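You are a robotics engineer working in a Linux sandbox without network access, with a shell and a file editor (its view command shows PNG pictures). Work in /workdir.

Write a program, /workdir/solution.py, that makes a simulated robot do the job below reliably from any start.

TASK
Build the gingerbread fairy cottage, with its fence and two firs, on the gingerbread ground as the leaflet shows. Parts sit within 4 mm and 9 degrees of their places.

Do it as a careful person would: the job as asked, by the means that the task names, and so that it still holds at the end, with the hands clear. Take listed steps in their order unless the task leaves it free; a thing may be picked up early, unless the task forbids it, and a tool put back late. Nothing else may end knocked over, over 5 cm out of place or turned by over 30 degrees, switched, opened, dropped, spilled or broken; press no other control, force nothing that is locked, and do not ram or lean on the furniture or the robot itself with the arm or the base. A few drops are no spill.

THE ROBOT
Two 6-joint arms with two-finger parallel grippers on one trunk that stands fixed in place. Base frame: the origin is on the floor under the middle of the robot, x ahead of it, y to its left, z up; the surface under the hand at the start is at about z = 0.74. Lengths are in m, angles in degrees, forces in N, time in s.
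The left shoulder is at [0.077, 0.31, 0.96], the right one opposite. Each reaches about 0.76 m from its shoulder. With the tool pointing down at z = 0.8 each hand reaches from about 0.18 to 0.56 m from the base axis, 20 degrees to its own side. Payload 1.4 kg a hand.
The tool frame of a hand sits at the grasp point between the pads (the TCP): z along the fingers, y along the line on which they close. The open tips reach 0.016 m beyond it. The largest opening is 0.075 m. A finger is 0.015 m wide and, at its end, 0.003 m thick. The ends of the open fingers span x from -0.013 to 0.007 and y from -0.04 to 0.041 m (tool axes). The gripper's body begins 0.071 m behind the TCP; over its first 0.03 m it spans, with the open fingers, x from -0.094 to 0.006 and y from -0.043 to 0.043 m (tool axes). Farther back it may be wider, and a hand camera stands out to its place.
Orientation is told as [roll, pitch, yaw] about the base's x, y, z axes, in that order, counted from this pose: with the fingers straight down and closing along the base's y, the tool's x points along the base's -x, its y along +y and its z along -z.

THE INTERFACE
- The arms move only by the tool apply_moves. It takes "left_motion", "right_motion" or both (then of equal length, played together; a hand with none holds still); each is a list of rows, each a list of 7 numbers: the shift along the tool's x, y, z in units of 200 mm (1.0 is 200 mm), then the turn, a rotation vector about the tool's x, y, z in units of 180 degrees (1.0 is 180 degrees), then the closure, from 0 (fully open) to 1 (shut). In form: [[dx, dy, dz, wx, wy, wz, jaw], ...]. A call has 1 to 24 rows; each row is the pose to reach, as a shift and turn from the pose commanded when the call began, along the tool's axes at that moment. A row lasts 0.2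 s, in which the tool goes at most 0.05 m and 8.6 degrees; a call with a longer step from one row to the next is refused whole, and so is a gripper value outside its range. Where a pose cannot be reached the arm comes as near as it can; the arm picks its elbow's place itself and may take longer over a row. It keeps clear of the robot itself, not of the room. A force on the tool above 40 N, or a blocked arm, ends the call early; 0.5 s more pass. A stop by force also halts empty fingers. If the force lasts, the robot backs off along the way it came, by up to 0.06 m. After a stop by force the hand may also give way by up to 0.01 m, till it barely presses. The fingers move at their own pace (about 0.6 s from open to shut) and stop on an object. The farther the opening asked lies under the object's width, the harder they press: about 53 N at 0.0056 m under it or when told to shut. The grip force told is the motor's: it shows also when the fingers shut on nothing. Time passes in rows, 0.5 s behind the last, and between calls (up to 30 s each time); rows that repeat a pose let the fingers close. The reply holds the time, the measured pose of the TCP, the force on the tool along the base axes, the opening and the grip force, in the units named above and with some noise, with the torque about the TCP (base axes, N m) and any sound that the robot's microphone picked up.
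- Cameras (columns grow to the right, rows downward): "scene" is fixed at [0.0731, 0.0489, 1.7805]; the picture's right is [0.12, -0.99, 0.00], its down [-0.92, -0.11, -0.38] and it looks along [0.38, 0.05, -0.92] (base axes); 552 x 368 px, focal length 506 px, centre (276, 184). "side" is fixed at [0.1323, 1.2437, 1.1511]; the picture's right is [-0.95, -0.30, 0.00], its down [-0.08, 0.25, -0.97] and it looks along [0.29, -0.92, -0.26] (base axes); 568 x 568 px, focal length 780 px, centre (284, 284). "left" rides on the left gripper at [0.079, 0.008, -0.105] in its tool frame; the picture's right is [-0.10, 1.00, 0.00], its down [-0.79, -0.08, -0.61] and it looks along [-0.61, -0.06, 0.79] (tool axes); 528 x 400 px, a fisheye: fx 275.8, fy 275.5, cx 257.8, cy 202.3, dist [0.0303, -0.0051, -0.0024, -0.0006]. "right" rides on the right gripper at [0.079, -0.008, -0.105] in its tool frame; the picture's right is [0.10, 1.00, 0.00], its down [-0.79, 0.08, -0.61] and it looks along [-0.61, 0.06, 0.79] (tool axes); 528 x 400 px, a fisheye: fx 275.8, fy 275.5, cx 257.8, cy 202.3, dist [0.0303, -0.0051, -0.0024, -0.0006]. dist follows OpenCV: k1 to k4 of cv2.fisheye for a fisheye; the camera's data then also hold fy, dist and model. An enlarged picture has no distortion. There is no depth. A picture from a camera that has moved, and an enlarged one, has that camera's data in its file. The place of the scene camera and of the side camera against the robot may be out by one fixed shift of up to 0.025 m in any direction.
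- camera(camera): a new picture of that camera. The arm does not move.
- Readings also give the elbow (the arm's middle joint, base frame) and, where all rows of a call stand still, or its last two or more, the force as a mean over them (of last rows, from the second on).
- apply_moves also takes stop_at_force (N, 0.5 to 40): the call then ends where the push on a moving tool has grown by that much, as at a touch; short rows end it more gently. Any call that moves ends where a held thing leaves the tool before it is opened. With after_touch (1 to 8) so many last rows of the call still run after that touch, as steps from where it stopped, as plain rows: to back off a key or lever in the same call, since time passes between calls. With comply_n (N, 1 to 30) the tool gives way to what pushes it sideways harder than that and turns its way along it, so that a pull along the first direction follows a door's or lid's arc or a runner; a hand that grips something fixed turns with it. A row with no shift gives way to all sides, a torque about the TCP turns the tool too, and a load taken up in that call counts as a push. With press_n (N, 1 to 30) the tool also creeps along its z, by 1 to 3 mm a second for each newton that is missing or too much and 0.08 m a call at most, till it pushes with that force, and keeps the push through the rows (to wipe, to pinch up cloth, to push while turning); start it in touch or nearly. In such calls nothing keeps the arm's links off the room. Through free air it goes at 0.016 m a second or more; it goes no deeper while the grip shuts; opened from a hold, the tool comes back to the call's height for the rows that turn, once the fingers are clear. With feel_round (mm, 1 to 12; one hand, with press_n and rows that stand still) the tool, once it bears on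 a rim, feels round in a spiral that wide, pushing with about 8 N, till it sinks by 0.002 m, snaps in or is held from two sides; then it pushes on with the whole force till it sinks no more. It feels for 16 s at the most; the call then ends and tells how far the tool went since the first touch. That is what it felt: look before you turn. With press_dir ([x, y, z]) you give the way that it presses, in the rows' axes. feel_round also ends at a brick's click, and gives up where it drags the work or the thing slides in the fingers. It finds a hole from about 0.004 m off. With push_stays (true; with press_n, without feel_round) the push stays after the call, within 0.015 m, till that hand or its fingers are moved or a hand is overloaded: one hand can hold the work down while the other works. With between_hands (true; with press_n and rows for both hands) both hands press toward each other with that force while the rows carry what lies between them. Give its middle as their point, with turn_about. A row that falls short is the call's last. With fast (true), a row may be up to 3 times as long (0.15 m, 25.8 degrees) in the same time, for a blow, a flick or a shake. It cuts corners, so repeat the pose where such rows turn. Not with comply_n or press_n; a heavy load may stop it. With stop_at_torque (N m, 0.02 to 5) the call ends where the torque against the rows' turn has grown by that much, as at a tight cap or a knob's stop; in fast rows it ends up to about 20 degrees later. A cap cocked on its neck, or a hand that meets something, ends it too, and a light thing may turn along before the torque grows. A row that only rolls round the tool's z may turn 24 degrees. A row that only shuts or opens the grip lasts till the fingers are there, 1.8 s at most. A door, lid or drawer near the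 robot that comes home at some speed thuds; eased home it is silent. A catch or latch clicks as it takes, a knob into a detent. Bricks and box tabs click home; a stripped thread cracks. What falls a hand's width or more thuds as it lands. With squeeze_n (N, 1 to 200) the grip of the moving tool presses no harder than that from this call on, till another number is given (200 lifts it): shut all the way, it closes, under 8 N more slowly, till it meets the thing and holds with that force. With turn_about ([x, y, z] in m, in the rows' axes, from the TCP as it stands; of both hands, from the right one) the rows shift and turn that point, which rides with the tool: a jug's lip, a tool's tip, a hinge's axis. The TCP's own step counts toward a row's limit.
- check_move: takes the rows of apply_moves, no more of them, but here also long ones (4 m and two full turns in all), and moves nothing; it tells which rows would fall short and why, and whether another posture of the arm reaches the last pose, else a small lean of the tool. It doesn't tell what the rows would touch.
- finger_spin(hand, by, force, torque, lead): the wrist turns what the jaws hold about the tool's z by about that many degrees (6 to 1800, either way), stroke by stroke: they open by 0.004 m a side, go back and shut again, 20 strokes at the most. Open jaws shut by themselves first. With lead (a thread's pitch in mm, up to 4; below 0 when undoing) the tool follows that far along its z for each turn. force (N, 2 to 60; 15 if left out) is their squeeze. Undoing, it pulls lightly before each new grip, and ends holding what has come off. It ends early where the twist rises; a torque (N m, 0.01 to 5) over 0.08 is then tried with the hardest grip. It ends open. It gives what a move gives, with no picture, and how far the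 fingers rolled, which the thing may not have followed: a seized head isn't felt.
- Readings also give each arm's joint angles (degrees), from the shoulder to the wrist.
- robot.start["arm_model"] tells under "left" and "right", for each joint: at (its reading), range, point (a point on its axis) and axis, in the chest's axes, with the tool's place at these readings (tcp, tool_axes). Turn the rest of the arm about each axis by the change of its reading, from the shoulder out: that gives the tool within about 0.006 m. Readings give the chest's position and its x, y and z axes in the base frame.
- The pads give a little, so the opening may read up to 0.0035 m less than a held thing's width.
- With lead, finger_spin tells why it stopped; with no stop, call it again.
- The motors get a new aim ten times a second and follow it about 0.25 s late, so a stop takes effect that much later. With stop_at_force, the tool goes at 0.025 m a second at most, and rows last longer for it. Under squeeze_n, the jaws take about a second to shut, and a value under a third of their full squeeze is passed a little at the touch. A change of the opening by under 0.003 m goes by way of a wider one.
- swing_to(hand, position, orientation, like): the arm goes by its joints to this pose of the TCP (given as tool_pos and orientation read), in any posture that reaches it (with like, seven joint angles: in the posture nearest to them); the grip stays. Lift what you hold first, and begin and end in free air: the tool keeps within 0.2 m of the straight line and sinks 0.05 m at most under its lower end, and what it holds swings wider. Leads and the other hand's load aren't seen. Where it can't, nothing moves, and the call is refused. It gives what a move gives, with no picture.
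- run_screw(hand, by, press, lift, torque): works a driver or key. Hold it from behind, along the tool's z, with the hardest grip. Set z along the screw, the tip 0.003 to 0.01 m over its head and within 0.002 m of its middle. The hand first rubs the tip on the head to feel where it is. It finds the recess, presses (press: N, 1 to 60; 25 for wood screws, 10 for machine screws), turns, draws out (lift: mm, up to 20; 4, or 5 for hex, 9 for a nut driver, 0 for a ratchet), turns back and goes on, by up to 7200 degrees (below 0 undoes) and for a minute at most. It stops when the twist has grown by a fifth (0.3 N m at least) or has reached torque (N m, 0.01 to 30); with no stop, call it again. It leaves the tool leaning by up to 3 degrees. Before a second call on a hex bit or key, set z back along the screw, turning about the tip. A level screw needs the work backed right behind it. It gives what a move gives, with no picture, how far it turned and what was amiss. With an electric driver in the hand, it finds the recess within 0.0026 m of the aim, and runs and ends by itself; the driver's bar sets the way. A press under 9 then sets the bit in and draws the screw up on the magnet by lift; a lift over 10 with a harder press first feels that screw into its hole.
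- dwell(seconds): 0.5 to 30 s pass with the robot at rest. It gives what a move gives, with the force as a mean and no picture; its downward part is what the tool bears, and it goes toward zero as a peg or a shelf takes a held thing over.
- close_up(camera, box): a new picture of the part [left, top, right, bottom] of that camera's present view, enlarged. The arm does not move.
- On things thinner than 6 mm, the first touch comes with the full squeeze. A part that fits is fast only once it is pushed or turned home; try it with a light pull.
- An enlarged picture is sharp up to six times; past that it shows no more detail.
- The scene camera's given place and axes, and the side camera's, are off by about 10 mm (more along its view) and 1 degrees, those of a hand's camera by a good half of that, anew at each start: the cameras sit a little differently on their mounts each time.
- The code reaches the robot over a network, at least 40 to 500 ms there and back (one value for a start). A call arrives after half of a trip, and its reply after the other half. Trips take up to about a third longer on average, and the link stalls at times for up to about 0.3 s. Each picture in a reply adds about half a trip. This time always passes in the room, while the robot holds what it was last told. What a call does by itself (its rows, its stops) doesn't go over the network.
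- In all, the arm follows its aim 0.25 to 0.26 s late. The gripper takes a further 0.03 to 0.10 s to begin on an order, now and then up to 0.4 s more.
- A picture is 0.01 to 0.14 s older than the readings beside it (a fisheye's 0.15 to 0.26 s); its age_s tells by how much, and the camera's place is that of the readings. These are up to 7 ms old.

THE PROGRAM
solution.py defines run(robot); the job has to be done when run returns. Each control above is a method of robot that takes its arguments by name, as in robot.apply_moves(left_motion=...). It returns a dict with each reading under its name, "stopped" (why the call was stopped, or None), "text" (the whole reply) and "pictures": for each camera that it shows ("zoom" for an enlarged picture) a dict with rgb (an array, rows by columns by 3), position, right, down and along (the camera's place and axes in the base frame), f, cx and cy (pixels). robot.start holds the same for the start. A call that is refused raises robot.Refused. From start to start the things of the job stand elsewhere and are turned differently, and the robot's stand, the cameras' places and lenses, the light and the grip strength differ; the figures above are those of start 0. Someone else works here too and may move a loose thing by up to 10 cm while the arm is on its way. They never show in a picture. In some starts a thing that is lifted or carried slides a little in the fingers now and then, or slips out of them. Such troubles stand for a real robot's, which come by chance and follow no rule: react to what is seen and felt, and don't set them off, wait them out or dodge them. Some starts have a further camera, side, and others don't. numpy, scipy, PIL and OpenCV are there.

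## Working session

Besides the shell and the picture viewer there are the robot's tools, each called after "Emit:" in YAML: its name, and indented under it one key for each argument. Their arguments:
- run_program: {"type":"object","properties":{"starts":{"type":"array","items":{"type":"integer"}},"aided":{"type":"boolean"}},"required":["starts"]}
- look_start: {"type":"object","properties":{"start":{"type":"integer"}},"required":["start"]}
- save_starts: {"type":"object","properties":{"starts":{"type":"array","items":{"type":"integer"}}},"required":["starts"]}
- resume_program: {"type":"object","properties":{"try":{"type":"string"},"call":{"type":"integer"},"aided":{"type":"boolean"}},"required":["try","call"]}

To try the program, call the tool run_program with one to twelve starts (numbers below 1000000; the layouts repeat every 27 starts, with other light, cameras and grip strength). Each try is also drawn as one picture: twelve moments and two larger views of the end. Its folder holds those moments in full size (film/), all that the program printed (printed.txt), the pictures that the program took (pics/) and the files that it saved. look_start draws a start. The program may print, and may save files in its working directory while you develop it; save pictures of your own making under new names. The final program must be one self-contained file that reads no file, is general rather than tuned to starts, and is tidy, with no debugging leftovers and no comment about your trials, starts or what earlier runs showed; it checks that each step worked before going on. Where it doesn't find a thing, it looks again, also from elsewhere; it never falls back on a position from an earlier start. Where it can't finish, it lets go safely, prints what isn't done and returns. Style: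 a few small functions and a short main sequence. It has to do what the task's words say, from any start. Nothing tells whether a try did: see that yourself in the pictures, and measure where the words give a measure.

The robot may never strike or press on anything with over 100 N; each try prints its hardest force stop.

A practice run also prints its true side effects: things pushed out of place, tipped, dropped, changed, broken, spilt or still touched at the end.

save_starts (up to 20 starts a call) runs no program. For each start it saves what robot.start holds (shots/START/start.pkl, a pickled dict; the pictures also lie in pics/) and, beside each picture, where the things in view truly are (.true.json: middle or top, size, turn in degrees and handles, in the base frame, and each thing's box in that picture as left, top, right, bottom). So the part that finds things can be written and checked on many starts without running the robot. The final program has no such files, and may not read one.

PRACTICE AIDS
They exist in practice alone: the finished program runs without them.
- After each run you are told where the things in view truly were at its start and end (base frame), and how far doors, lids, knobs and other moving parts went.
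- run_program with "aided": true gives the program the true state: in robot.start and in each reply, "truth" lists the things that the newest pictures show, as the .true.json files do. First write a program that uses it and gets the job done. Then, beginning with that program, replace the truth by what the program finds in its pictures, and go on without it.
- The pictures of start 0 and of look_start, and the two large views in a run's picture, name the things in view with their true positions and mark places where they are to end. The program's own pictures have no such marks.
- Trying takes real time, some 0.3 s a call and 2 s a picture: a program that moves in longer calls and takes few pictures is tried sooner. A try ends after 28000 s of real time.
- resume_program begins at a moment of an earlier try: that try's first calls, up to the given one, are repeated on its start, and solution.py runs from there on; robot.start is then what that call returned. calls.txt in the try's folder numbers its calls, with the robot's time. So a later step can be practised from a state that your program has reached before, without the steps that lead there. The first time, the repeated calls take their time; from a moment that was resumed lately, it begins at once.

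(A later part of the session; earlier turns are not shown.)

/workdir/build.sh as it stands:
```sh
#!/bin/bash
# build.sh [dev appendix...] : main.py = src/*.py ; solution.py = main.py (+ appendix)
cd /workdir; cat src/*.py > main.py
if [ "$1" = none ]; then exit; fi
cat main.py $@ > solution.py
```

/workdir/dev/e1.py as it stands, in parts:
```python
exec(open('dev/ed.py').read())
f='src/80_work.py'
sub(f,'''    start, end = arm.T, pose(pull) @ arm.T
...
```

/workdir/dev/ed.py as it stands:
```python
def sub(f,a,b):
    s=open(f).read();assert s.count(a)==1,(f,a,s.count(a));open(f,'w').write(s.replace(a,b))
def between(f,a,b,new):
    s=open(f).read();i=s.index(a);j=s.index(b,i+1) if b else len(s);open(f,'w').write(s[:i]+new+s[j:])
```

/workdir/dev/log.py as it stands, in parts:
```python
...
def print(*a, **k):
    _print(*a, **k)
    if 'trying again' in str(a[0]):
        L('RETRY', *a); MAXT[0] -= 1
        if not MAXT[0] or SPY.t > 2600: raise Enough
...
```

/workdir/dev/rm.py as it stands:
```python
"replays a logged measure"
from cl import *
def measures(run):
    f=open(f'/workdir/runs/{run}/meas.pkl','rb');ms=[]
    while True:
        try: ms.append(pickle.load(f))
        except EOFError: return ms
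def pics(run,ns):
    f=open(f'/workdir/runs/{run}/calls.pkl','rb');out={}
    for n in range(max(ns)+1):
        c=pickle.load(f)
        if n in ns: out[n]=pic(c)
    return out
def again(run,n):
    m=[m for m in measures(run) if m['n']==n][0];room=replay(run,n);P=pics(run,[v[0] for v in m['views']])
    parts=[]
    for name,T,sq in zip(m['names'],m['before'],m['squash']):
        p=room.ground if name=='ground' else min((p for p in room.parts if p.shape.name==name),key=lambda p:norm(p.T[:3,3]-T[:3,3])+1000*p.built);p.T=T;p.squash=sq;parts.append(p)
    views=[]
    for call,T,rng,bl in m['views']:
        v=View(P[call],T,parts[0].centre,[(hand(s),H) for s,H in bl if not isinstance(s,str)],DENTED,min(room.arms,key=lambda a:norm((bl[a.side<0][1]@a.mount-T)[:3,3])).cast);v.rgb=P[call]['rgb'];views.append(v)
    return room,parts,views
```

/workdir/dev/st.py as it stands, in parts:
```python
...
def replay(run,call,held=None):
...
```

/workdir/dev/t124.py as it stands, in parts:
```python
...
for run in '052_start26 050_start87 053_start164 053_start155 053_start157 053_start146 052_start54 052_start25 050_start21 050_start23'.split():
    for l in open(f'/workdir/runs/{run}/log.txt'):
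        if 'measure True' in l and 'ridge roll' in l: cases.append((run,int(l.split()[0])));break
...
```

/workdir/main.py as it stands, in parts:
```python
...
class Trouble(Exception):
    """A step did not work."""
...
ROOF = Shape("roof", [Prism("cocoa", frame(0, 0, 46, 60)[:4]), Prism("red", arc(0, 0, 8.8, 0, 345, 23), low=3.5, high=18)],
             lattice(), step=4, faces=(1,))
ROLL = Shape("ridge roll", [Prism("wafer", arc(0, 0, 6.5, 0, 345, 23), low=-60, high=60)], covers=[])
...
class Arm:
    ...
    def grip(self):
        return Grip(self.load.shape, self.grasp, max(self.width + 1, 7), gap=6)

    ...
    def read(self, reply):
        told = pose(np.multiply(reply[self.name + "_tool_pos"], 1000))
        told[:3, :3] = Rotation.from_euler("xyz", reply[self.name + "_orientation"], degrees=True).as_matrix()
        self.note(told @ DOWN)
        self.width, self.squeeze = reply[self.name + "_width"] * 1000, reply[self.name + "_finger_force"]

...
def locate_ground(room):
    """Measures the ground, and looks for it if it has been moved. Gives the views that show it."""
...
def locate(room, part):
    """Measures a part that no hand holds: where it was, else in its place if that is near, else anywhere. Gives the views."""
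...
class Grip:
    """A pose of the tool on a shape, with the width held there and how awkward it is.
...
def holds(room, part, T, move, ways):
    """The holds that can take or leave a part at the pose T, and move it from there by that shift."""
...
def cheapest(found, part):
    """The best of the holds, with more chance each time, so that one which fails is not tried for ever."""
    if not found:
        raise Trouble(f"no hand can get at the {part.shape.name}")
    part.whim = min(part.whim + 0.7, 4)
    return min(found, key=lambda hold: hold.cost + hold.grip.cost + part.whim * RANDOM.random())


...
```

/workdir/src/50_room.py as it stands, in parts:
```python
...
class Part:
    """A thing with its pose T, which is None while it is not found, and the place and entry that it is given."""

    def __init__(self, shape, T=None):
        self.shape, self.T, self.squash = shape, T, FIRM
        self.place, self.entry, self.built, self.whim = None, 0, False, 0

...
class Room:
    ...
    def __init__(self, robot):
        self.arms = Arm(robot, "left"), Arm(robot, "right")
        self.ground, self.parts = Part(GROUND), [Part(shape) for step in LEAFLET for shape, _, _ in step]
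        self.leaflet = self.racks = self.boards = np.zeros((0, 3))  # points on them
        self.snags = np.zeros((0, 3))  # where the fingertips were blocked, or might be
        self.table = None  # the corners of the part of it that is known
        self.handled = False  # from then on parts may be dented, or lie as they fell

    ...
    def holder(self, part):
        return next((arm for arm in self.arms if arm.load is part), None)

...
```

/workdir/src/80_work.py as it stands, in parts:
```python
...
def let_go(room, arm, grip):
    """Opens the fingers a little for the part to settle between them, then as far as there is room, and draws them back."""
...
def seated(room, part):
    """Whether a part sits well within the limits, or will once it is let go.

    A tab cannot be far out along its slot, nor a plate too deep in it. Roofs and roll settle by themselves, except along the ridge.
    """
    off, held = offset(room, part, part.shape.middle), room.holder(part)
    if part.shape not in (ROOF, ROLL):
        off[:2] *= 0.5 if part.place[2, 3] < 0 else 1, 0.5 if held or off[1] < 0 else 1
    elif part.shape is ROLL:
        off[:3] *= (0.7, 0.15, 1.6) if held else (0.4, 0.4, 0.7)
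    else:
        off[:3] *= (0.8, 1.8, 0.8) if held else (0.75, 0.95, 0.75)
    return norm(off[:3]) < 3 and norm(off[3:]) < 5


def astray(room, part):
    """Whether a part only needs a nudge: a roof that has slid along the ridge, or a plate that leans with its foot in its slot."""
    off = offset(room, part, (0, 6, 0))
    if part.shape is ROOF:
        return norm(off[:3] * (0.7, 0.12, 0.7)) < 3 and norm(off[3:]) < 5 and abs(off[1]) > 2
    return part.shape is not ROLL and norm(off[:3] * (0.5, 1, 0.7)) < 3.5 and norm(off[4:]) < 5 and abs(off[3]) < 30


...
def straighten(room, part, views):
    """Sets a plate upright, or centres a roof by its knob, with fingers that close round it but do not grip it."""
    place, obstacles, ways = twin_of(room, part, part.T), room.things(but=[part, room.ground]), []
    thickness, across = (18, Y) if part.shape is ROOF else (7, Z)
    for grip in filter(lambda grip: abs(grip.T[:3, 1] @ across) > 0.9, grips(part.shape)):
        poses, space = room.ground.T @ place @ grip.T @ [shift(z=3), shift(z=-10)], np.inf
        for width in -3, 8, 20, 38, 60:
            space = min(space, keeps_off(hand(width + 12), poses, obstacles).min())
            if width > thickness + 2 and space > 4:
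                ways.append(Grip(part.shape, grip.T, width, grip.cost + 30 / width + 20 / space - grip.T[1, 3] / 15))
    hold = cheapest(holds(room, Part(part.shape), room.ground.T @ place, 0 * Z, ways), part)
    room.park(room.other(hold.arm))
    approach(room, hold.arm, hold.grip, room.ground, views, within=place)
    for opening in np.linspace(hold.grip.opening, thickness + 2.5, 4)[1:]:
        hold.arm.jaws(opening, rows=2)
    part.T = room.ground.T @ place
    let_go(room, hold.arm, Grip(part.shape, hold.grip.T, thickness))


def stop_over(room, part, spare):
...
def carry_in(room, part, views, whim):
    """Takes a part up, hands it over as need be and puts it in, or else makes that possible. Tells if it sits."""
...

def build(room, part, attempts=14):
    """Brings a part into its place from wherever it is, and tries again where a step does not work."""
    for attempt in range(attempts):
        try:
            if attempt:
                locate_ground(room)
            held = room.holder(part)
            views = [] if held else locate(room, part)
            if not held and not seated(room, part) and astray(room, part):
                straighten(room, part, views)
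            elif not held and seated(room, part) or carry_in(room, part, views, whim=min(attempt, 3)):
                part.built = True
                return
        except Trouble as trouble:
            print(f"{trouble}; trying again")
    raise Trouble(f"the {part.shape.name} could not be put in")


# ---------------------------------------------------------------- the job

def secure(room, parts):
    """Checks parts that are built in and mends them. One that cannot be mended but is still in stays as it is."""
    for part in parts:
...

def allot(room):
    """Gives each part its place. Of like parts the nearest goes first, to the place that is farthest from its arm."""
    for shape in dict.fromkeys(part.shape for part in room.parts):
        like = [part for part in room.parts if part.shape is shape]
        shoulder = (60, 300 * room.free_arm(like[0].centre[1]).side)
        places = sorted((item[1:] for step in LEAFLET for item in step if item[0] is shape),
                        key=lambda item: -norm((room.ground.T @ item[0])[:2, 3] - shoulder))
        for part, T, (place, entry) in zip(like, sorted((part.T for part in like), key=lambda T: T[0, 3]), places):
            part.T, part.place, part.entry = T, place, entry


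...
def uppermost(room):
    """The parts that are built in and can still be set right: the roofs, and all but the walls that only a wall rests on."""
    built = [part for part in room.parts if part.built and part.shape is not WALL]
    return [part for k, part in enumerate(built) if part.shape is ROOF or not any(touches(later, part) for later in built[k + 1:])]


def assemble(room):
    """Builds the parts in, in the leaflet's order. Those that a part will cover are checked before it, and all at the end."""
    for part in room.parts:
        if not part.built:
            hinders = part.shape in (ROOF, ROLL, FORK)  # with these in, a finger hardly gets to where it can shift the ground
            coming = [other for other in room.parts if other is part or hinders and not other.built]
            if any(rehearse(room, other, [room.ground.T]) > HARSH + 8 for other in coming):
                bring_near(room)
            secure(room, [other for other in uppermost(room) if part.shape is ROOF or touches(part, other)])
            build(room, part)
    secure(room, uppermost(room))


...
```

View /workdir/runs/061_start235/film.png

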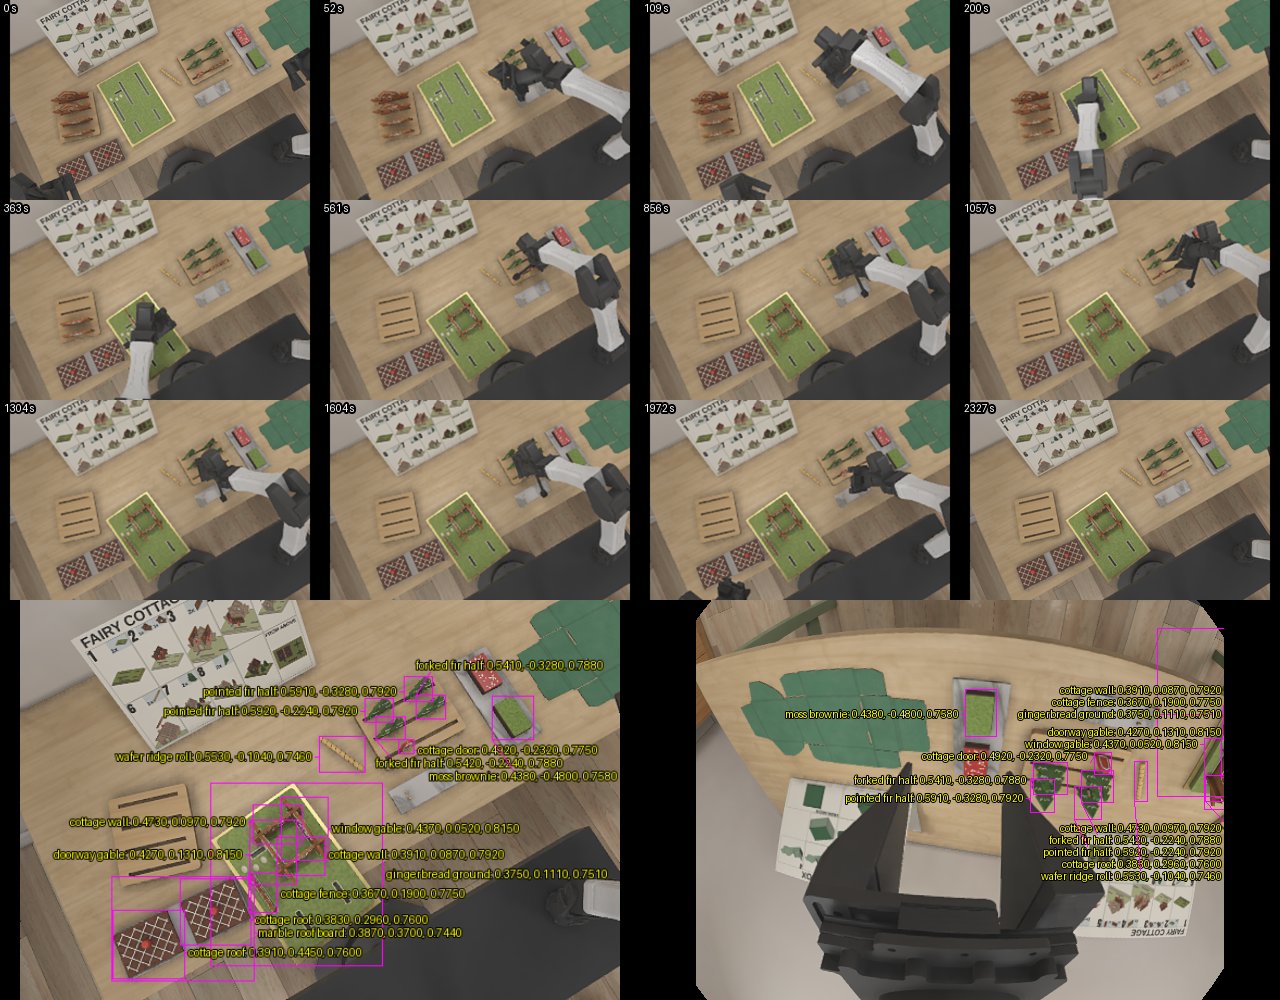

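```bash
cd /workdir; sed -n 1,16p src/50_room.py; cat > /tmp/e.py <<'EOF'
exec(open('dev/ed.py').read())
W='src/80_work.py'
sub(W,'''with fingers that close round it but do not grip it."""''','''with fingers that close round it but do not grip it.

    Tells if a hand could get there.
    """''')
sub(W,'''    hold = cheapest(holds(room, Part(part.shape), room.ground.T @ place, 0 * Z, ways), part)
''','''    found = holds(room, Part(part.shape), room.ground.T @ place, 0 * Z, ways)
    if not found:
        return False
    hold = cheapest(found, part)
''')
sub(W,"thickness, across = (18, Y) if part.shape is ROOF else (7, Z)","thickness, play, across = (18, 1.2, Y) if part.shape is ROOF else (7, 2.5, Z)")
sub(W,"thickness + 2.5, 4)","thickness + play, 4)")
sub(W,'''    let_go(room, hold.arm, Grip(part.shape, hold.grip.T, thickness))
''','''    let_go(room, hold.arm, Grip(part.shape, hold.grip.T, thickness))
    return True
''')
between(W,'def build(','# ---------------------------------------------------------------- the job','''def build(room, part, attempts=14):
    """Brings a part into its place from wherever it is, and tries again where a step does not work."""
    for attempt in range(attempts):
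        try:
            if attempt:
                locate_ground(room)
            held = room.holder(part)
            views = [] if held else locate(room, part)
            if not held and not seated(room, part) and astray(room, part) and straighten(room, part, views):
                continue
            if not held and seated(room, part) or carry_in(room, part, views, whim=min(attempt, 3)):
                part.built = True
                return
        except Trouble as trouble:
            part.mishaps += 1
            if part.mishaps > 16:
                break
            print(f"{trouble}; trying again")
    raise Trouble(f"the {part.shape.name} could not be put in")


''')
sub(W,'def allot(','''def centre_roofs(room):
    """Nudges a roof that sits, but a little off the middle of the ridge, and checks it again."""
    for part in room.parts:
        if part.shape is ROOF and astray(room, part):
            with contextlib.suppress(Trouble):
                if not straighten(room, part, locate_ground(room)):
                    continue
            secure(room, [part])


def allot(''')
sub(W,'''            build(room, part)
    secure(room, uppermost(room))''','''            if part.shape is ROLL:
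                centre_roofs(room)
            build(room, part)
    secure(room, uppermost(room))''')
import re
s=open('src/50_room.py').read();i=s.index('\n',s.index('def __init__(self, shape'))
j=s.index('\n\n',i)
open('src/50_room.py','w').write(s[:j]+'\n        self.mishaps = 0'+s[j:])
EOF
python3 /tmp/e.py; sed -n 3,14p src/50_room.py; ./mk.sh; for d in runs/058*; do echo "$d $(grep 'seated roof' $d/log.txt | tail -4 | sed 's/.*roof [TF][a-z]* \[//' | awk '{printf "%s  ", $2}') $(grep -c 'straightened roof' $d/log.txt)"; done; cd dev; timeout 40 python3 - <<'EOF'
from rm import *
import glob,re
g=straighten.__globals__
for s in (216,217,218,221,223):
    run=f'058_start{s}';n=int([l for l in open(f'/workdir/runs/{run}/log.txt') if 'STATE built roof' in l][-1].split()[0])
    room=replay(run,n);room.park=lambda a:None
    for a in room.arms: a.jaws=lambda *a,**k:None
    g.update(approach=lambda *a,**k:None,let_go=lambda *a:None,locate_ground=lambda r:[],secure=lambda r,p:print('secure',end=' '),astray=lambda r,p:True)
    centre_roofs(room);print(s)
EOF
cd ..; ./build.sh; python3 -c "import solution"
```

```text
# ---------------------------------------------------------------- moving among the things

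REST = np.array([-35, -10, 85, 80, 90, -30.0])
MARGIN = 18  # how far an arm keeps from things on its way
GUARDED = np.array([(x, side * y, z) for x, y, z in ((-4, 30, 4), (-6, 49, -53), (-87, 50, -64), (88, 0, -126), (-33, 45, -30))
                    for side in (1, -1)])  # points of the hand that the robot keeps 30 mm off its stand


class Part:
    """A thing with its pose T, which is None while it is not found, and the place and entry that it is given."""

    def __init__(self, shape, T=None):
        self.shape, self.T, self.squash = shape, T, FIRM
        self.place, self.entry, self.built, self.whim = None, 0, False, 0

    @property
REST = np.array([-35, -10, 85, 80, 90, -30.0])
MARGIN = 18  # how far an arm keeps from things on its way
GUARDED = np.array([(x, side * y, z) for x, y, z in ((-4, 30, 4), (-6, 49, -53), (-87, 50, -64), (88, 0, -126), (-33, 45, -30))
                    for side in (1, -1)])  # points of the hand that the robot keeps 30 mm off its stand


class Part:
    """A thing with its pose T, which is None while it is not found, and the place and entry that it is given."""

    def __init__(self, shape, T=None):
        self.shape, self.T, self.squash = shape, T, FIRM
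        self.place, self.entry, self.built, self.whim = None, 0, False, 0
end t=47 calls=17 cpu=1 built=0 
runs/058_start216 -0.6  -0.7  -0.7  -0.7   0
runs/058_start217 -1.3  -1.  -1.  -1.   0
runs/058_start218 1.8  1.8  1.8  1.8   0
runs/058_start219 0.4  -1.1  -1.1  -1.1   0
runs/058_start220 2.  -0.7  -0.7  -0.7   0
runs/058_start221 1.9  2.1  2.1  2.1   2
runs/058_start222 -0.  1.3  1.3  1.3   0
runs/058_start223 -1.  -0.4  -0.4  -0.4   0
runs/058_start224 1.1  1.1  1.1  1.1   0
runs/058_start225 0.  -0.  -0.  -0.   0
secure secure 216
secure secure 217
secure 218
secure secure 221
secure secure 223
```

```bash
cd /workdir; python3 - <<'EOF'
exec(open('dev/ed.py').read())
sub('src/50_room.py',"self.built, self.whim = None, 0, False, 0\n        self.mishaps = 0","self.built, self.whim, self.mishaps = None, 0, False, 0, 0")
EOF
./build.sh; python3 -c "import solution as s; print(s.Part(s.ROOF).mishaps)"; cp solution.py dev/solution_062_tidy.py
```

```text
0
```

Emit:
run_program:
  starts: [236,237,238,239,240,241,242,243,244,245]

```text
start 236: the program ran to its end; ended at 1354 s after 664 calls; force stops 0; side effects: hut ridge broken; picture: runs/062_start236/film.png
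truly, at the start (base frame, m): gingerbread ground middle [0.414, 0.021, 0.751], turned 8.0 degrees; doorway gable middle [0.498, 0.273, 0.811], turned -83.0 degrees; window gable middle [0.548, 0.279, 0.811], turned -83.0 degrees; cottage door middle [0.387, -0.252, 0.775], turned -65.0 degrees; cottage fence middle [0.429, -0.34, 0.771], turned -65.0 degrees; cottage wall middle [0.394, 0.259, 0.776], turned -83.0 degrees; forked fir half middle [0.437, -0.24, 0.788], turned -65.0 degrees; pointed fir half middle [0.482, -0.218, 0.792], turned -65.0 degrees; cottage wall middle [0.444, 0.266, 0.776], turned -83.0 degrees; forked fir half middle [0.481, -0.334, 0.788], turned -65.0 degrees; pointed fir half middle [0.526, -0.312, 0.792], turned -65.0 degrees; cottage roof middle [0.338, 0.473, 0.759], turned -96.0 degrees; cottage roof middle [0.288, 0.245, 0.76], turned 0.0 degrees; wafer ridge roll middle [0.231, -0.227, 0.746], turned 25.0 degrees; moss brownie middle [0.338, -0.53, 0.758], turned -90.0 degrees; marble roof board middle [0.288, 0.32, 0.744], turned -90.0 degrees
truly, at the end (base frame, m): gingerbread ground middle [0.34, -0.036, 0.751], turned 8.0 degrees; doorway gable middle [0.287, -0.059, 0.815], turned -172.0 degrees; window gable middle [0.276, 0.021, 0.815], turned -172.0 degrees; cottage door middle [0.271, -0.086, 0.779], turned 98.0 degrees; cottage fence middle [0.352, -0.114, 0.775], turned 8.0 degrees; cottage wall middle [0.324, -0.013, 0.792], turned -82.0 degrees; forked fir half middle [0.428, 0.03, 0.792], turned 8.0 degrees; pointed fir half middle [0.427, 0.03, 0.808], turned -82.0 degrees; cottage wall middle [0.241, -0.025, 0.792], turned -82.0 degrees; forked fir half middle [0.445, -0.066, 0.792], turned 8.0 degrees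; pointed fir half middle [0.445, -0.067, 0.808], turned -82.0 degrees; cottage roof middle [0.24, -0.026, 0.855], turned 8.0 degrees; cottage roof middle [0.323, -0.012, 0.855], turned 8.0 degrees; wafer ridge roll middle [0.281, -0.02, 0.886], turned 8.0 degrees; moss brownie middle [0.338, -0.53, 0.758], turned -90.0 degrees; marble roof board middle [0.288, 0.32, 0.744], turned -90.0 degrees
the right arm was stopped: stopped in row 7 (right hand): the held thing left the tool; the commanded pose is now the measured one; trying again

start 237: the program ran to its end; ended at 1098 s after 615 calls; force stops 0; side effects: none; picture: runs/062_start237/film.png
truly, at the start (base frame, m): gingerbread ground middle [0.485, 0.058, 0.751], turned -87.0 degrees; doorway gable middle [0.556, 0.389, 0.811], turned -93.0 degrees; window gable middle [0.605, 0.386, 0.811], turned -93.0 degrees; cottage door middle [0.462, -0.199, 0.775], turned -109.0 degrees; cottage fence middle [0.43, -0.291, 0.771], turned -109.0 degrees; cottage wall middle [0.451, 0.394, 0.776], turned -93.0 degrees; forked fir half middle [0.506, -0.225, 0.788], turned -109.0 degrees; pointed fir half middle [0.553, -0.242, 0.792], turned -109.0 degrees; cottage wall middle [0.501, 0.392, 0.776], turned -93.0 degrees; forked fir half middle [0.471, -0.324, 0.788], turned -109.0 degrees; pointed fir half middle [0.518, -0.34, 0.792], turned -109.0 degrees; cottage roof middle [0.292, 0.476, 0.76], turned -3.0 degrees; cottage roof middle [0.28, 0.182, 0.752], turned 105.0 degrees; wafer ridge roll middle [0.311, -0.233, 0.754], turned 8.0 degrees; marble roof board middle [0.288, 0.402, 0.744], turned -93.0 degrees; moss brownie middle [0.338, -0.48, 0.758], turned -90.0 degrees
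truly, at the end (base frame, m): gingerbread ground middle [0.485, 0.058, 0.751], turned -87.0 degrees; doorway gable middle [0.468, 0.113, 0.815], turned -87.0 degrees; window gable middle [0.548, 0.117, 0.815], turned -87.0 degrees; cottage door middle [0.44, 0.132, 0.779], turned 179.0 degrees; cottage fence middle [0.406, 0.054, 0.775], turned -87.0 degrees; cottage wall middle [0.509, 0.072, 0.792], turned -177.0 degrees; forked fir half middle [0.446, -0.042, 0.792], turned -86.0 degrees; pointed fir half middle [0.446, -0.042, 0.808], turned 3.0 degrees; cottage wall middle [0.505, 0.156, 0.792], turned -177.0 degrees; forked fir half middle [0.543, -0.033, 0.792], turned -87.0 degrees; pointed fir half middle [0.543, -0.032, 0.808], turned 4.0 degrees; cottage roof middle [0.505, 0.157, 0.855], turned -87.0 degrees; cottage roof middle [0.509, 0.072, 0.855], turned 93.0 degrees; wafer ridge roll middle [0.506, 0.115, 0.887], turned 93.0 degrees; moss brownie middle [0.338, -0.48, 0.758], turned -90.0 degrees; marble roof board middle [0.288, 0.402, 0.744], turned -93.0 degrees

start 238: the program ran to its end; ended at 1200 s after 622 calls; force stops 0; side effects: none; picture: runs/062_start238/film.png
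truly, at the start (base frame, m): gingerbread ground middle [0.446, 0.055, 0.751], turned -92.0 degrees; doorway gable middle [0.521, 0.396, 0.811], turned -87.0 degrees; window gable middle [0.571, 0.399, 0.811], turned -87.0 degrees; cottage door middle [0.418, -0.219, 0.775], turned -86.0 degrees; cottage fence middle [0.425, -0.316, 0.771], turned -86.0 degrees; cottage wall middle [0.417, 0.391, 0.776], turned -87.0 degrees; forked fir half middle [0.469, -0.226, 0.788], turned -86.0 degrees; pointed fir half middle [0.519, -0.222, 0.792], turned -86.0 degrees; cottage wall middle [0.467, 0.393, 0.776], turned -87.0 degrees; forked fir half middle [0.476, -0.329, 0.788], turned -86.0 degrees; pointed fir half middle [0.526, -0.326, 0.792], turned -86.0 degrees; cottage roof middle [0.279, 0.477, 0.76], turned -146.0 degrees; cottage roof middle [0.282, 0.319, 0.76], turned -1.0 degrees; wafer ridge roll middle [0.278, -0.038, 0.746], turned 9.0 degrees; marble roof board middle [0.283, 0.394, 0.744], turned -91.0 degrees; marble wafer board middle [0.298, -0.23, 0.748], turned -90.0 degrees
truly, at the end (base frame, m): gingerbread ground middle [0.447, 0.057, 0.751], turned -92.0 degrees; doorway gable middle [0.433, 0.112, 0.815], turned -92.0 degrees; window gable middle [0.514, 0.11, 0.815], turned -92.0 degrees; cottage door middle [0.407, 0.133, 0.779], turned -1.0 degrees; cottage fence middle [0.367, 0.06, 0.775], turned 88.0 degrees; cottage wall middle [0.472, 0.069, 0.792], turned 178.0 degrees; forked fir half middle [0.399, -0.039, 0.792], turned -91.0 degrees; pointed fir half middle [0.496, -0.038, 0.808], turned -1.0 degrees; cottage wall middle [0.474, 0.152, 0.792], turned 178.0 degrees; forked fir half middle [0.496, -0.038, 0.792], turned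 -91.0 degrees; pointed fir half middle [0.398, -0.038, 0.808], turned -1.0 degrees; cottage roof middle [0.473, 0.069, 0.855], turned 88.0 degrees; cottage roof middle [0.474, 0.153, 0.855], turned -92.0 degrees; wafer ridge roll middle [0.474, 0.111, 0.887], turned 88.0 degrees; moss brownie middle [0.338, -0.48, 0.758], turned -90.0 degrees; marble roof board middle [0.283, 0.394, 0.744], turned -91.0 degrees

start 239: the program ran to its end; ended at 1178 s after 617 calls; force stops 0; side effects: none; picture: runs/062_start239/film.png
truly, at the start (base frame, m): gingerbread ground middle [0.515, 0.049, 0.751], turned -88.0 degrees; doorway gable middle [0.541, 0.375, 0.811], turned -93.0 degrees; window gable middle [0.59, 0.372, 0.811], turned -93.0 degrees; cottage door middle [0.476, -0.182, 0.775], turned -110.0 degrees; cottage fence middle [0.442, -0.273, 0.771], turned -110.0 degrees; cottage wall middle [0.436, 0.381, 0.776], turned -93.0 degrees; forked fir half middle [0.519, -0.208, 0.788], turned -110.0 degrees; pointed fir half middle [0.566, -0.226, 0.792], turned -110.0 degrees; cottage wall middle [0.486, 0.378, 0.776], turned -93.0 degrees; forked fir half middle [0.483, -0.306, 0.788], turned -110.0 degrees; pointed fir half middle [0.53, -0.323, 0.792], turned -110.0 degrees; cottage roof middle [0.329, 0.124, 0.752], turned 3.0 degrees; cottage roof middle [0.343, 0.322, 0.76], turned 1.0 degrees; wafer ridge roll middle [0.345, -0.018, 0.746], turned -5.0 degrees; moss brownie middle [0.388, -0.48, 0.758], turned -90.0 degrees; marble brownie board middle [0.448, -0.48, 0.744], turned -90.0 degrees
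truly, at the end (base frame, m): gingerbread ground middle [0.471, 0.05, 0.751], turned -88.0 degrees; doorway gable middle [0.453, 0.105, 0.815], turned -88.0 degrees; window gable middle [0.534, 0.109, 0.815], turned -88.0 degrees; cottage door middle [0.427, 0.125, 0.779], turned -177.0 degrees; cottage fence middle [0.391, 0.048, 0.775], turned -87.0 degrees; cottage wall middle [0.495, 0.065, 0.792], turned -178.0 degrees; forked fir half middle [0.43, -0.048, 0.792], turned -88.0 degrees; pointed fir half middle [0.429, -0.048, 0.808], turned 2.0 degrees; cottage wall middle [0.492, 0.148, 0.792], turned -177.0 degrees; forked fir half middle [0.527, -0.041, 0.792], turned -88.0 degrees; pointed fir half middle [0.526, -0.04, 0.808], turned 2.0 degrees; cottage roof middle [0.495, 0.064, 0.855], turned -88.0 degrees; cottage roof middle [0.492, 0.149, 0.855], turned -87.0 degrees; wafer ridge roll middle [0.494, 0.107, 0.887], turned 93.0 degrees; moss brownie middle [0.388, -0.48, 0.758], turned -90.0 degrees; marble roof board middle [0.341, 0.397, 0.744], turned -89.0 degrees

start 240: the program ran to its end; ended at 1684 s after 838 calls; force stops 0; side effects: none; picture: runs/062_start240/film.png
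truly, at the start (base frame, m): gingerbread ground middle [0.48, 0.148, 0.751], turned 93.0 degrees; doorway gable middle [0.52, 0.496, 0.811], turned -87.0 degrees; window gable middle [0.57, 0.499, 0.811], turned -87.0 degrees; cottage door middle [0.457, -0.106, 0.775], turned -87.0 degrees; cottage fence middle [0.463, -0.203, 0.771], turned -87.0 degrees; cottage wall middle [0.416, 0.491, 0.776], turned -87.0 degrees; forked fir half middle [0.507, -0.113, 0.788], turned -87.0 degrees; pointed fir half middle [0.557, -0.11, 0.792], turned -87.0 degrees; cottage wall middle [0.465, 0.493, 0.776], turned -87.0 degrees; forked fir half middle [0.514, -0.217, 0.788], turned -87.0 degrees; pointed fir half middle [0.563, -0.214, 0.792], turned -87.0 degrees; cottage roof middle [0.276, 0.56, 0.76], turned 147.0 degrees; cottage roof middle [0.266, 0.295, 0.757], turned 101.0 degrees; wafer ridge roll middle [0.277, 0.067, 0.746], turned -143.0 degrees; moss brownie middle [0.338, -0.38, 0.758], turned -90.0 degrees; green brownie box right front ear middle [0.295, -0.591, 0.741], turned to -0.0 degrees (shut 90.0, open 0.0)
truly, at the end (base frame, m): gingerbread ground middle [0.419, 0.101, 0.751], turned 104.0 degrees; doorway gable middle [0.447, 0.052, 0.815], turned -76.0 degrees; window gable middle [0.369, 0.032, 0.815], turned -76.0 degrees; cottage door middle [0.476, 0.037, 0.779], turned 14.0 degrees; cottage fence middle [0.496, 0.122, 0.775], turned -76.0 degrees; cottage wall middle [0.418, 0.003, 0.792], turned -165.0 degrees; forked fir half middle [0.439, 0.208, 0.792], turned -76.0 degrees; pointed fir half middle [0.439, 0.208, 0.808], turned -166.0 degrees; cottage wall middle [0.398, 0.083, 0.792], turned -166.0 degrees; forked fir half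 middle [0.345, 0.181, 0.792], turned -76.0 degrees; pointed fir half middle [0.346, 0.182, 0.808], turned -165.0 degrees; cottage roof middle [0.398, 0.084, 0.855], turned 104.0 degrees; cottage roof middle [0.416, 0.001, 0.855], turned 104.0 degrees; wafer ridge roll middle [0.408, 0.042, 0.887], turned -76.0 degrees; marble roof board middle [0.288, 0.47, 0.744], turned -90.0 degrees; moss brownie middle [0.338, -0.38, 0.758], turned -90.0 degrees
truly, parts that move: green brownie box right front ear turns from 90 (shut) to 0 (open) degrees: -0 at the start, -0 to -0 on the way, -0 at the end
the roof is no longer where it was; trying again
something is in the way of the fingers at the ground; trying again
the left arm was stopped: left hand out of reach, approached as far as the arm can; trying again
the left arm was stopped: left hand out of reach, approached as far as the arm can; trying again
the left arm was stopped: left hand out of reach, approached as far as the arm can; trying again
the left arm was stopped: left hand out of reach, approached as far as the arm can; trying again

start 241: the program ran to its end; ended at 1104 s after 574 calls; force stops 0; side effects: none; picture: runs/062_start241/film.png
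truly, at the start (base frame, m): gingerbread ground middle [0.478, 0.006, 0.751], turned -95.0 degrees; doorway gable middle [0.524, 0.315, 0.811], turned -90.0 degrees; window gable middle [0.574, 0.316, 0.811], turned -90.0 degrees; cottage door middle [0.448, -0.263, 0.775], turned -80.0 degrees; cottage fence middle [0.465, -0.359, 0.771], turned -80.0 degrees; cottage wall middle [0.419, 0.315, 0.776], turned -90.0 degrees; forked fir half middle [0.499, -0.264, 0.788], turned -80.0 degrees; pointed fir half middle [0.548, -0.255, 0.792], turned -80.0 degrees; cottage wall middle [0.469, 0.315, 0.776], turned -90.0 degrees; forked fir half middle [0.517, -0.367, 0.788], turned -80.0 degrees; pointed fir half middle [0.566, -0.358, 0.792], turned -80.0 degrees; cottage roof middle [0.277, 0.456, 0.76], turned -6.0 degrees; cottage roof middle [0.288, 0.245, 0.76], turned 0.0 degrees; wafer ridge roll middle [0.283, -0.217, 0.752], turned -160.0 degrees; marble wafer board middle [0.322, -0.322, 0.748], turned -76.0 degrees; marble roof board middle [0.288, 0.32, 0.744], turned -90.0 degrees
truly, at the end (base frame, m): gingerbread ground middle [0.432, 0.037, 0.751], turned -96.0 degrees; doorway gable middle [0.423, 0.094, 0.815], turned -96.0 degrees; window gable middle [0.503, 0.086, 0.815], turned -96.0 degrees; cottage door middle [0.399, 0.117, 0.779], turned -5.0 degrees; cottage fence middle [0.354, 0.046, 0.775], turned 84.0 degrees; cottage wall middle [0.459, 0.049, 0.792], turned 174.0 degrees; forked fir half middle [0.474, -0.062, 0.792], turned -96.0 degrees; pointed fir half middle [0.475, -0.062, 0.808], turned -6.0 degrees; cottage wall middle [0.467, 0.131, 0.792], turned 174.0 degrees; forked fir half middle [0.378, -0.054, 0.792], turned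 -96.0 degrees; pointed fir half middle [0.377, -0.055, 0.808], turned -6.0 degrees; cottage roof middle [0.46, 0.048, 0.855], turned -96.0 degrees; cottage roof middle [0.468, 0.132, 0.855], turned -96.0 degrees; wafer ridge roll middle [0.463, 0.09, 0.887], turned -96.0 degrees; moss brownie middle [0.338, -0.53, 0.758], turned -90.0 degrees; marble roof board middle [0.287, 0.32, 0.744], turned -90.0 degrees

start 242: the program ran to its end; ended at 1439 s after 711 calls; force stops 0; side effects: none; picture: runs/062_start242/film.png
truly, at the start (base frame, m): gingerbread ground middle [0.462, 0.018, 0.751], turned -177.0 degrees; doorway gable middle [0.569, 0.319, 0.811], turned -90.0 degrees; window gable middle [0.619, 0.319, 0.811], turned -90.0 degrees; cottage door middle [0.474, -0.208, 0.775], turned -72.0 degrees; cottage fence middle [0.504, -0.3, 0.771], turned -72.0 degrees; cottage wall middle [0.464, 0.319, 0.776], turned -90.0 degrees; forked fir half middle [0.524, -0.202, 0.788], turned -72.0 degrees; pointed fir half middle [0.572, -0.187, 0.792], turned -72.0 degrees; cottage wall middle [0.514, 0.319, 0.776], turned -90.0 degrees; forked fir half middle [0.556, -0.301, 0.788], turned -72.0 degrees; pointed fir half middle [0.604, -0.285, 0.792], turned -72.0 degrees; cottage roof middle [0.333, 0.471, 0.76], turned 141.0 degrees; cottage roof middle [0.335, 0.277, 0.76], turned -4.0 degrees; wafer ridge roll middle [0.331, -0.299, 0.754], turned 120.0 degrees; marble wafer board middle [0.328, -0.233, 0.748], turned -73.0 degrees; marble roof board middle [0.34, 0.352, 0.744], turned -94.0 degrees
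truly, at the end (base frame, m): gingerbread ground middle [0.455, 0.093, 0.751], turned -177.0 degrees; doorway gable middle [0.509, 0.112, 0.815], turned -177.0 degrees; window gable middle [0.513, 0.031, 0.815], turned -177.0 degrees; cottage door middle [0.528, 0.139, 0.779], turned -87.0 degrees; cottage fence middle [0.45, 0.174, 0.775], turned 3.0 degrees; cottage wall middle [0.552, 0.074, 0.792], turned 93.0 degrees; forked fir half middle [0.356, 0.133, 0.792], turned 3.0 degrees; pointed fir half middle [0.355, 0.133, 0.808], turned -87.0 degrees; cottage wall middle [0.468, 0.07, 0.792], turned 93.0 degrees; forked fir half middle [0.362, 0.037, 0.792], turned 2.0 degrees; pointed fir half middle [0.362, 0.036, 0.808], turned -88.0 degrees; cottage roof middle [0.469, 0.069, 0.855], turned -177.0 degrees; cottage roof middle [0.553, 0.076, 0.855], turned 3.0 degrees; wafer ridge roll middle [0.511, 0.069, 0.887], turned -177.0 degrees; moss brownie middle [0.388, -0.48, 0.758], turned -90.0 degrees; marble roof board middle [0.34, 0.352, 0.744], turned -94.0 degrees
the ground is no longer where it was; trying again
the doorway gable slipped out of the left hand; trying again
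the ground does not come along; trying again

start 243: the program ran to its end; ended at 1354 s after 720 calls; force stops 0; side effects: none; picture: runs/062_start243/film.png
truly, at the start (base frame, m): gingerbread ground middle [0.47, 0.077, 0.751], turned -9.0 degrees; doorway gable middle [0.563, 0.382, 0.811], turned -111.0 degrees; window gable middle [0.61, 0.365, 0.811], turned -111.0 degrees; cottage door middle [0.451, -0.148, 0.775], turned -95.0 degrees; cottage fence middle [0.442, -0.245, 0.771], turned -95.0 degrees; cottage wall middle [0.465, 0.419, 0.776], turned -111.0 degrees; forked fir half middle [0.5, -0.163, 0.788], turned -95.0 degrees; pointed fir half middle [0.55, -0.168, 0.792], turned -95.0 degrees; cottage wall middle [0.512, 0.402, 0.776], turned -111.0 degrees; forked fir half middle [0.49, -0.267, 0.788], turned -95.0 degrees; pointed fir half middle [0.54, -0.271, 0.792], turned -95.0 degrees; cottage roof middle [0.326, 0.446, 0.76], turned 2.0 degrees; cottage roof middle [0.331, 0.296, 0.76], turned 2.0 degrees; wafer ridge roll middle [0.301, -0.168, 0.752], turned 88.0 degrees; marble roof board middle [0.329, 0.371, 0.744], turned -88.0 degrees; moss brownie middle [0.388, -0.43, 0.758], turned -90.0 degrees
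truly, at the end (base frame, m): gingerbread ground middle [0.338, 0.039, 0.751], turned -10.0 degrees; doorway gable middle [0.281, 0.033, 0.815], turned 170.0 degrees; window gable middle [0.295, 0.113, 0.815], turned 170.0 degrees; cottage door middle [0.257, 0.012, 0.779], turned -101.0 degrees; cottage fence middle [0.323, -0.04, 0.775], turned -10.0 degrees; cottage wall middle [0.329, 0.065, 0.792], turned 81.0 degrees; forked fir half middle [0.427, -0.022, 0.792], turned -11.0 degrees; pointed fir half middle [0.427, -0.022, 0.808], turned -100.0 degrees; cottage wall middle [0.246, 0.08, 0.792], turned 81.0 degrees; forked fir half middle [0.441, 0.074, 0.792], turned -10.0 degrees; pointed fir half middle [0.441, 0.075, 0.808], turned -100.0 degrees; cottage roof middle [0.329, 0.066, 0.855], turned -10.0 degrees; cottage roof middle [0.246, 0.081, 0.855], turned -10.0 degrees; wafer ridge roll middle [0.288, 0.076, 0.887], turned 170.0 degrees; moss brownie middle [0.388, -0.43, 0.758], turned -90.0 degrees; marble roof board middle [0.329, 0.371, 0.744], turned -88.0 degrees
the ground does not come along; trying again

start 244: the program ran to its end; ended at 1161 s after 610 calls; force stops 0; side effects: none; picture: runs/062_start244/film.png
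truly, at the start (base frame, m): gingerbread ground middle [0.528, 0.126, 0.751], turned -88.0 degrees; doorway gable middle [0.576, 0.446, 0.811], turned -83.0 degrees; window gable middle [0.625, 0.452, 0.811], turned -83.0 degrees; cottage door middle [0.454, -0.169, 0.775], turned -69.0 degrees; cottage fence middle [0.488, -0.26, 0.771], turned -69.0 degrees; cottage wall middle [0.472, 0.433, 0.776], turned -83.0 degrees; forked fir half middle [0.504, -0.161, 0.788], turned -69.0 degrees; pointed fir half middle [0.551, -0.143, 0.792], turned -69.0 degrees; cottage wall middle [0.521, 0.439, 0.776], turned -83.0 degrees; forked fir half middle [0.54, -0.258, 0.788], turned -69.0 degrees; pointed fir half middle [0.587, -0.241, 0.792], turned -69.0 degrees; cottage roof middle [0.322, 0.551, 0.76], turned 102.0 degrees; cottage roof middle [0.331, 0.152, 0.752], turned -6.0 degrees; wafer ridge roll middle [0.366, -0.278, 0.754], turned -25.0 degrees; marble roof board middle [0.348, 0.456, 0.744], turned -86.0 degrees; moss brownie middle [0.388, -0.43, 0.758], turned -90.0 degrees
truly, at the end (base frame, m): gingerbread ground middle [0.452, 0.088, 0.751], turned -88.0 degrees; doorway gable middle [0.434, 0.142, 0.815], turned -88.0 degrees; window gable middle [0.516, 0.144, 0.815], turned -88.0 degrees; cottage door middle [0.409, 0.161, 0.779], turned 2.0 degrees; cottage fence middle [0.371, 0.085, 0.775], turned 92.0 degrees; cottage wall middle [0.476, 0.102, 0.792], turned -179.0 degrees; forked fir half middle [0.506, -0.005, 0.792], turned -88.0 degrees; pointed fir half middle [0.506, -0.005, 0.808], turned 2.0 degrees; cottage wall middle [0.474, 0.185, 0.792], turned -178.0 degrees; forked fir half middle [0.409, -0.011, 0.792], turned -88.0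 degrees; pointed fir half middle [0.409, -0.011, 0.808], turned 2.0 degrees; cottage roof middle [0.478, 0.101, 0.855], turned -89.0 degrees; cottage roof middle [0.473, 0.185, 0.855], turned 91.0 degrees; wafer ridge roll middle [0.474, 0.143, 0.887], turned -89.0 degrees; marble roof board middle [0.348, 0.456, 0.744], turned -86.0 degrees; moss brownie middle [0.388, -0.43, 0.758], turned -90.0 degrees
truly, parts that move: green brownie box right front ear turns from 90 (shut) to 0 (open) degrees: -0 at the start, -0 to -0 on the way, -0 at the end

start 245: the program ran to its end; ended at 1697 s after 765 calls; force stops 0; side effects: none; picture: runs/062_start245/film.png
truly, at the start (base frame, m): gingerbread ground middle [0.537, 0.172, 0.751], turned -176.0 degrees; doorway gable middle [0.605, 0.404, 0.811], turned -95.0 degrees; window gable middle [0.655, 0.399, 0.811], turned -95.0 degrees; cottage door middle [0.486, -0.133, 0.775], turned -82.0 degrees; cottage fence middle [0.5, -0.229, 0.771], turned -82.0 degrees; cottage wall middle [0.501, 0.412, 0.776], turned -95.0 degrees; forked fir half middle [0.537, -0.136, 0.788], turned -82.0 degrees; pointed fir half middle [0.586, -0.128, 0.792], turned -82.0 degrees; cottage wall middle [0.551, 0.408, 0.776], turned -95.0 degrees; forked fir half middle [0.552, -0.239, 0.788], turned -82.0 degrees; pointed fir half middle [0.601, -0.231, 0.792], turned -82.0 degrees; cottage roof middle [0.437, 0.607, 0.76], turned -98.0 degrees; cottage roof middle [0.376, 0.447, 0.76], turned -15.0 degrees; wafer ridge roll middle [0.604, -0.014, 0.746], turned -81.0 degrees; moss brownie middle [0.438, -0.38, 0.758], turned -90.0 degrees; marble roof board middle [0.388, 0.47, 0.744], turned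 -90.0 degrees
truly, at the end (base frame, m): gingerbread ground middle [0.462, 0.108, 0.751], turned -178.0 degrees; doorway gable middle [0.516, 0.125, 0.815], turned -178.0 degrees; window gable middle [0.52, 0.044, 0.815], turned -178.0 degrees; cottage door middle [0.536, 0.151, 0.779], turned 92.0 degrees; cottage fence middle [0.458, 0.188, 0.775], turned -178.0 degrees; cottage wall middle [0.559, 0.086, 0.792], turned 93.0 degrees; forked fir half middle [0.362, 0.149, 0.792], turned 2.0 degrees; pointed fir half middle [0.362, 0.149, 0.808], turned -88.0 degrees; cottage wall middle [0.477, 0.083, 0.792], turned 92.0 degrees; forked fir half middle [0.37, 0.052, 0.792], turned 2.0 degrees; pointed fir half middle [0.37, 0.053, 0.808], turned -88.0 degrees; cottage roof middle [0.476, 0.084, 0.855], turned -177.0 degrees; cottage roof middle [0.56, 0.087, 0.855], turned 3.0 degrees; wafer ridge roll middle [0.518, 0.087, 0.887], turned 3.0 degrees; marble roof board middle [0.388, 0.47, 0.744], turned -90.0 degrees; moss brownie middle [0.438, -0.38, 0.758], turned -90.0 degrees
truly, parts that move: green brownie box right front ear turns from 90 (shut) to 0 (open) degrees: -0 at the start, -0 to -0 on the way, -0 at the end; green brownie box inner wall turns from 90 (shut) to 0 (open) degrees: -0 at the start, -0 to -0 on the way, -0 at the end
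something is in the way of the fingers at the ridge roll; trying again
something is in the way of the fingers at the ridge roll; trying again
something is in the way of the fingers at the ridge roll; trying again
something is in the way of the fingers at the ridge roll; trying again
something is in the way of the fingers at the ridge roll; trying again
the ridge roll slipped out of the left hand; trying again
the right arm was stopped: right hand out of reach, approached as far as the arm can; trying again
```

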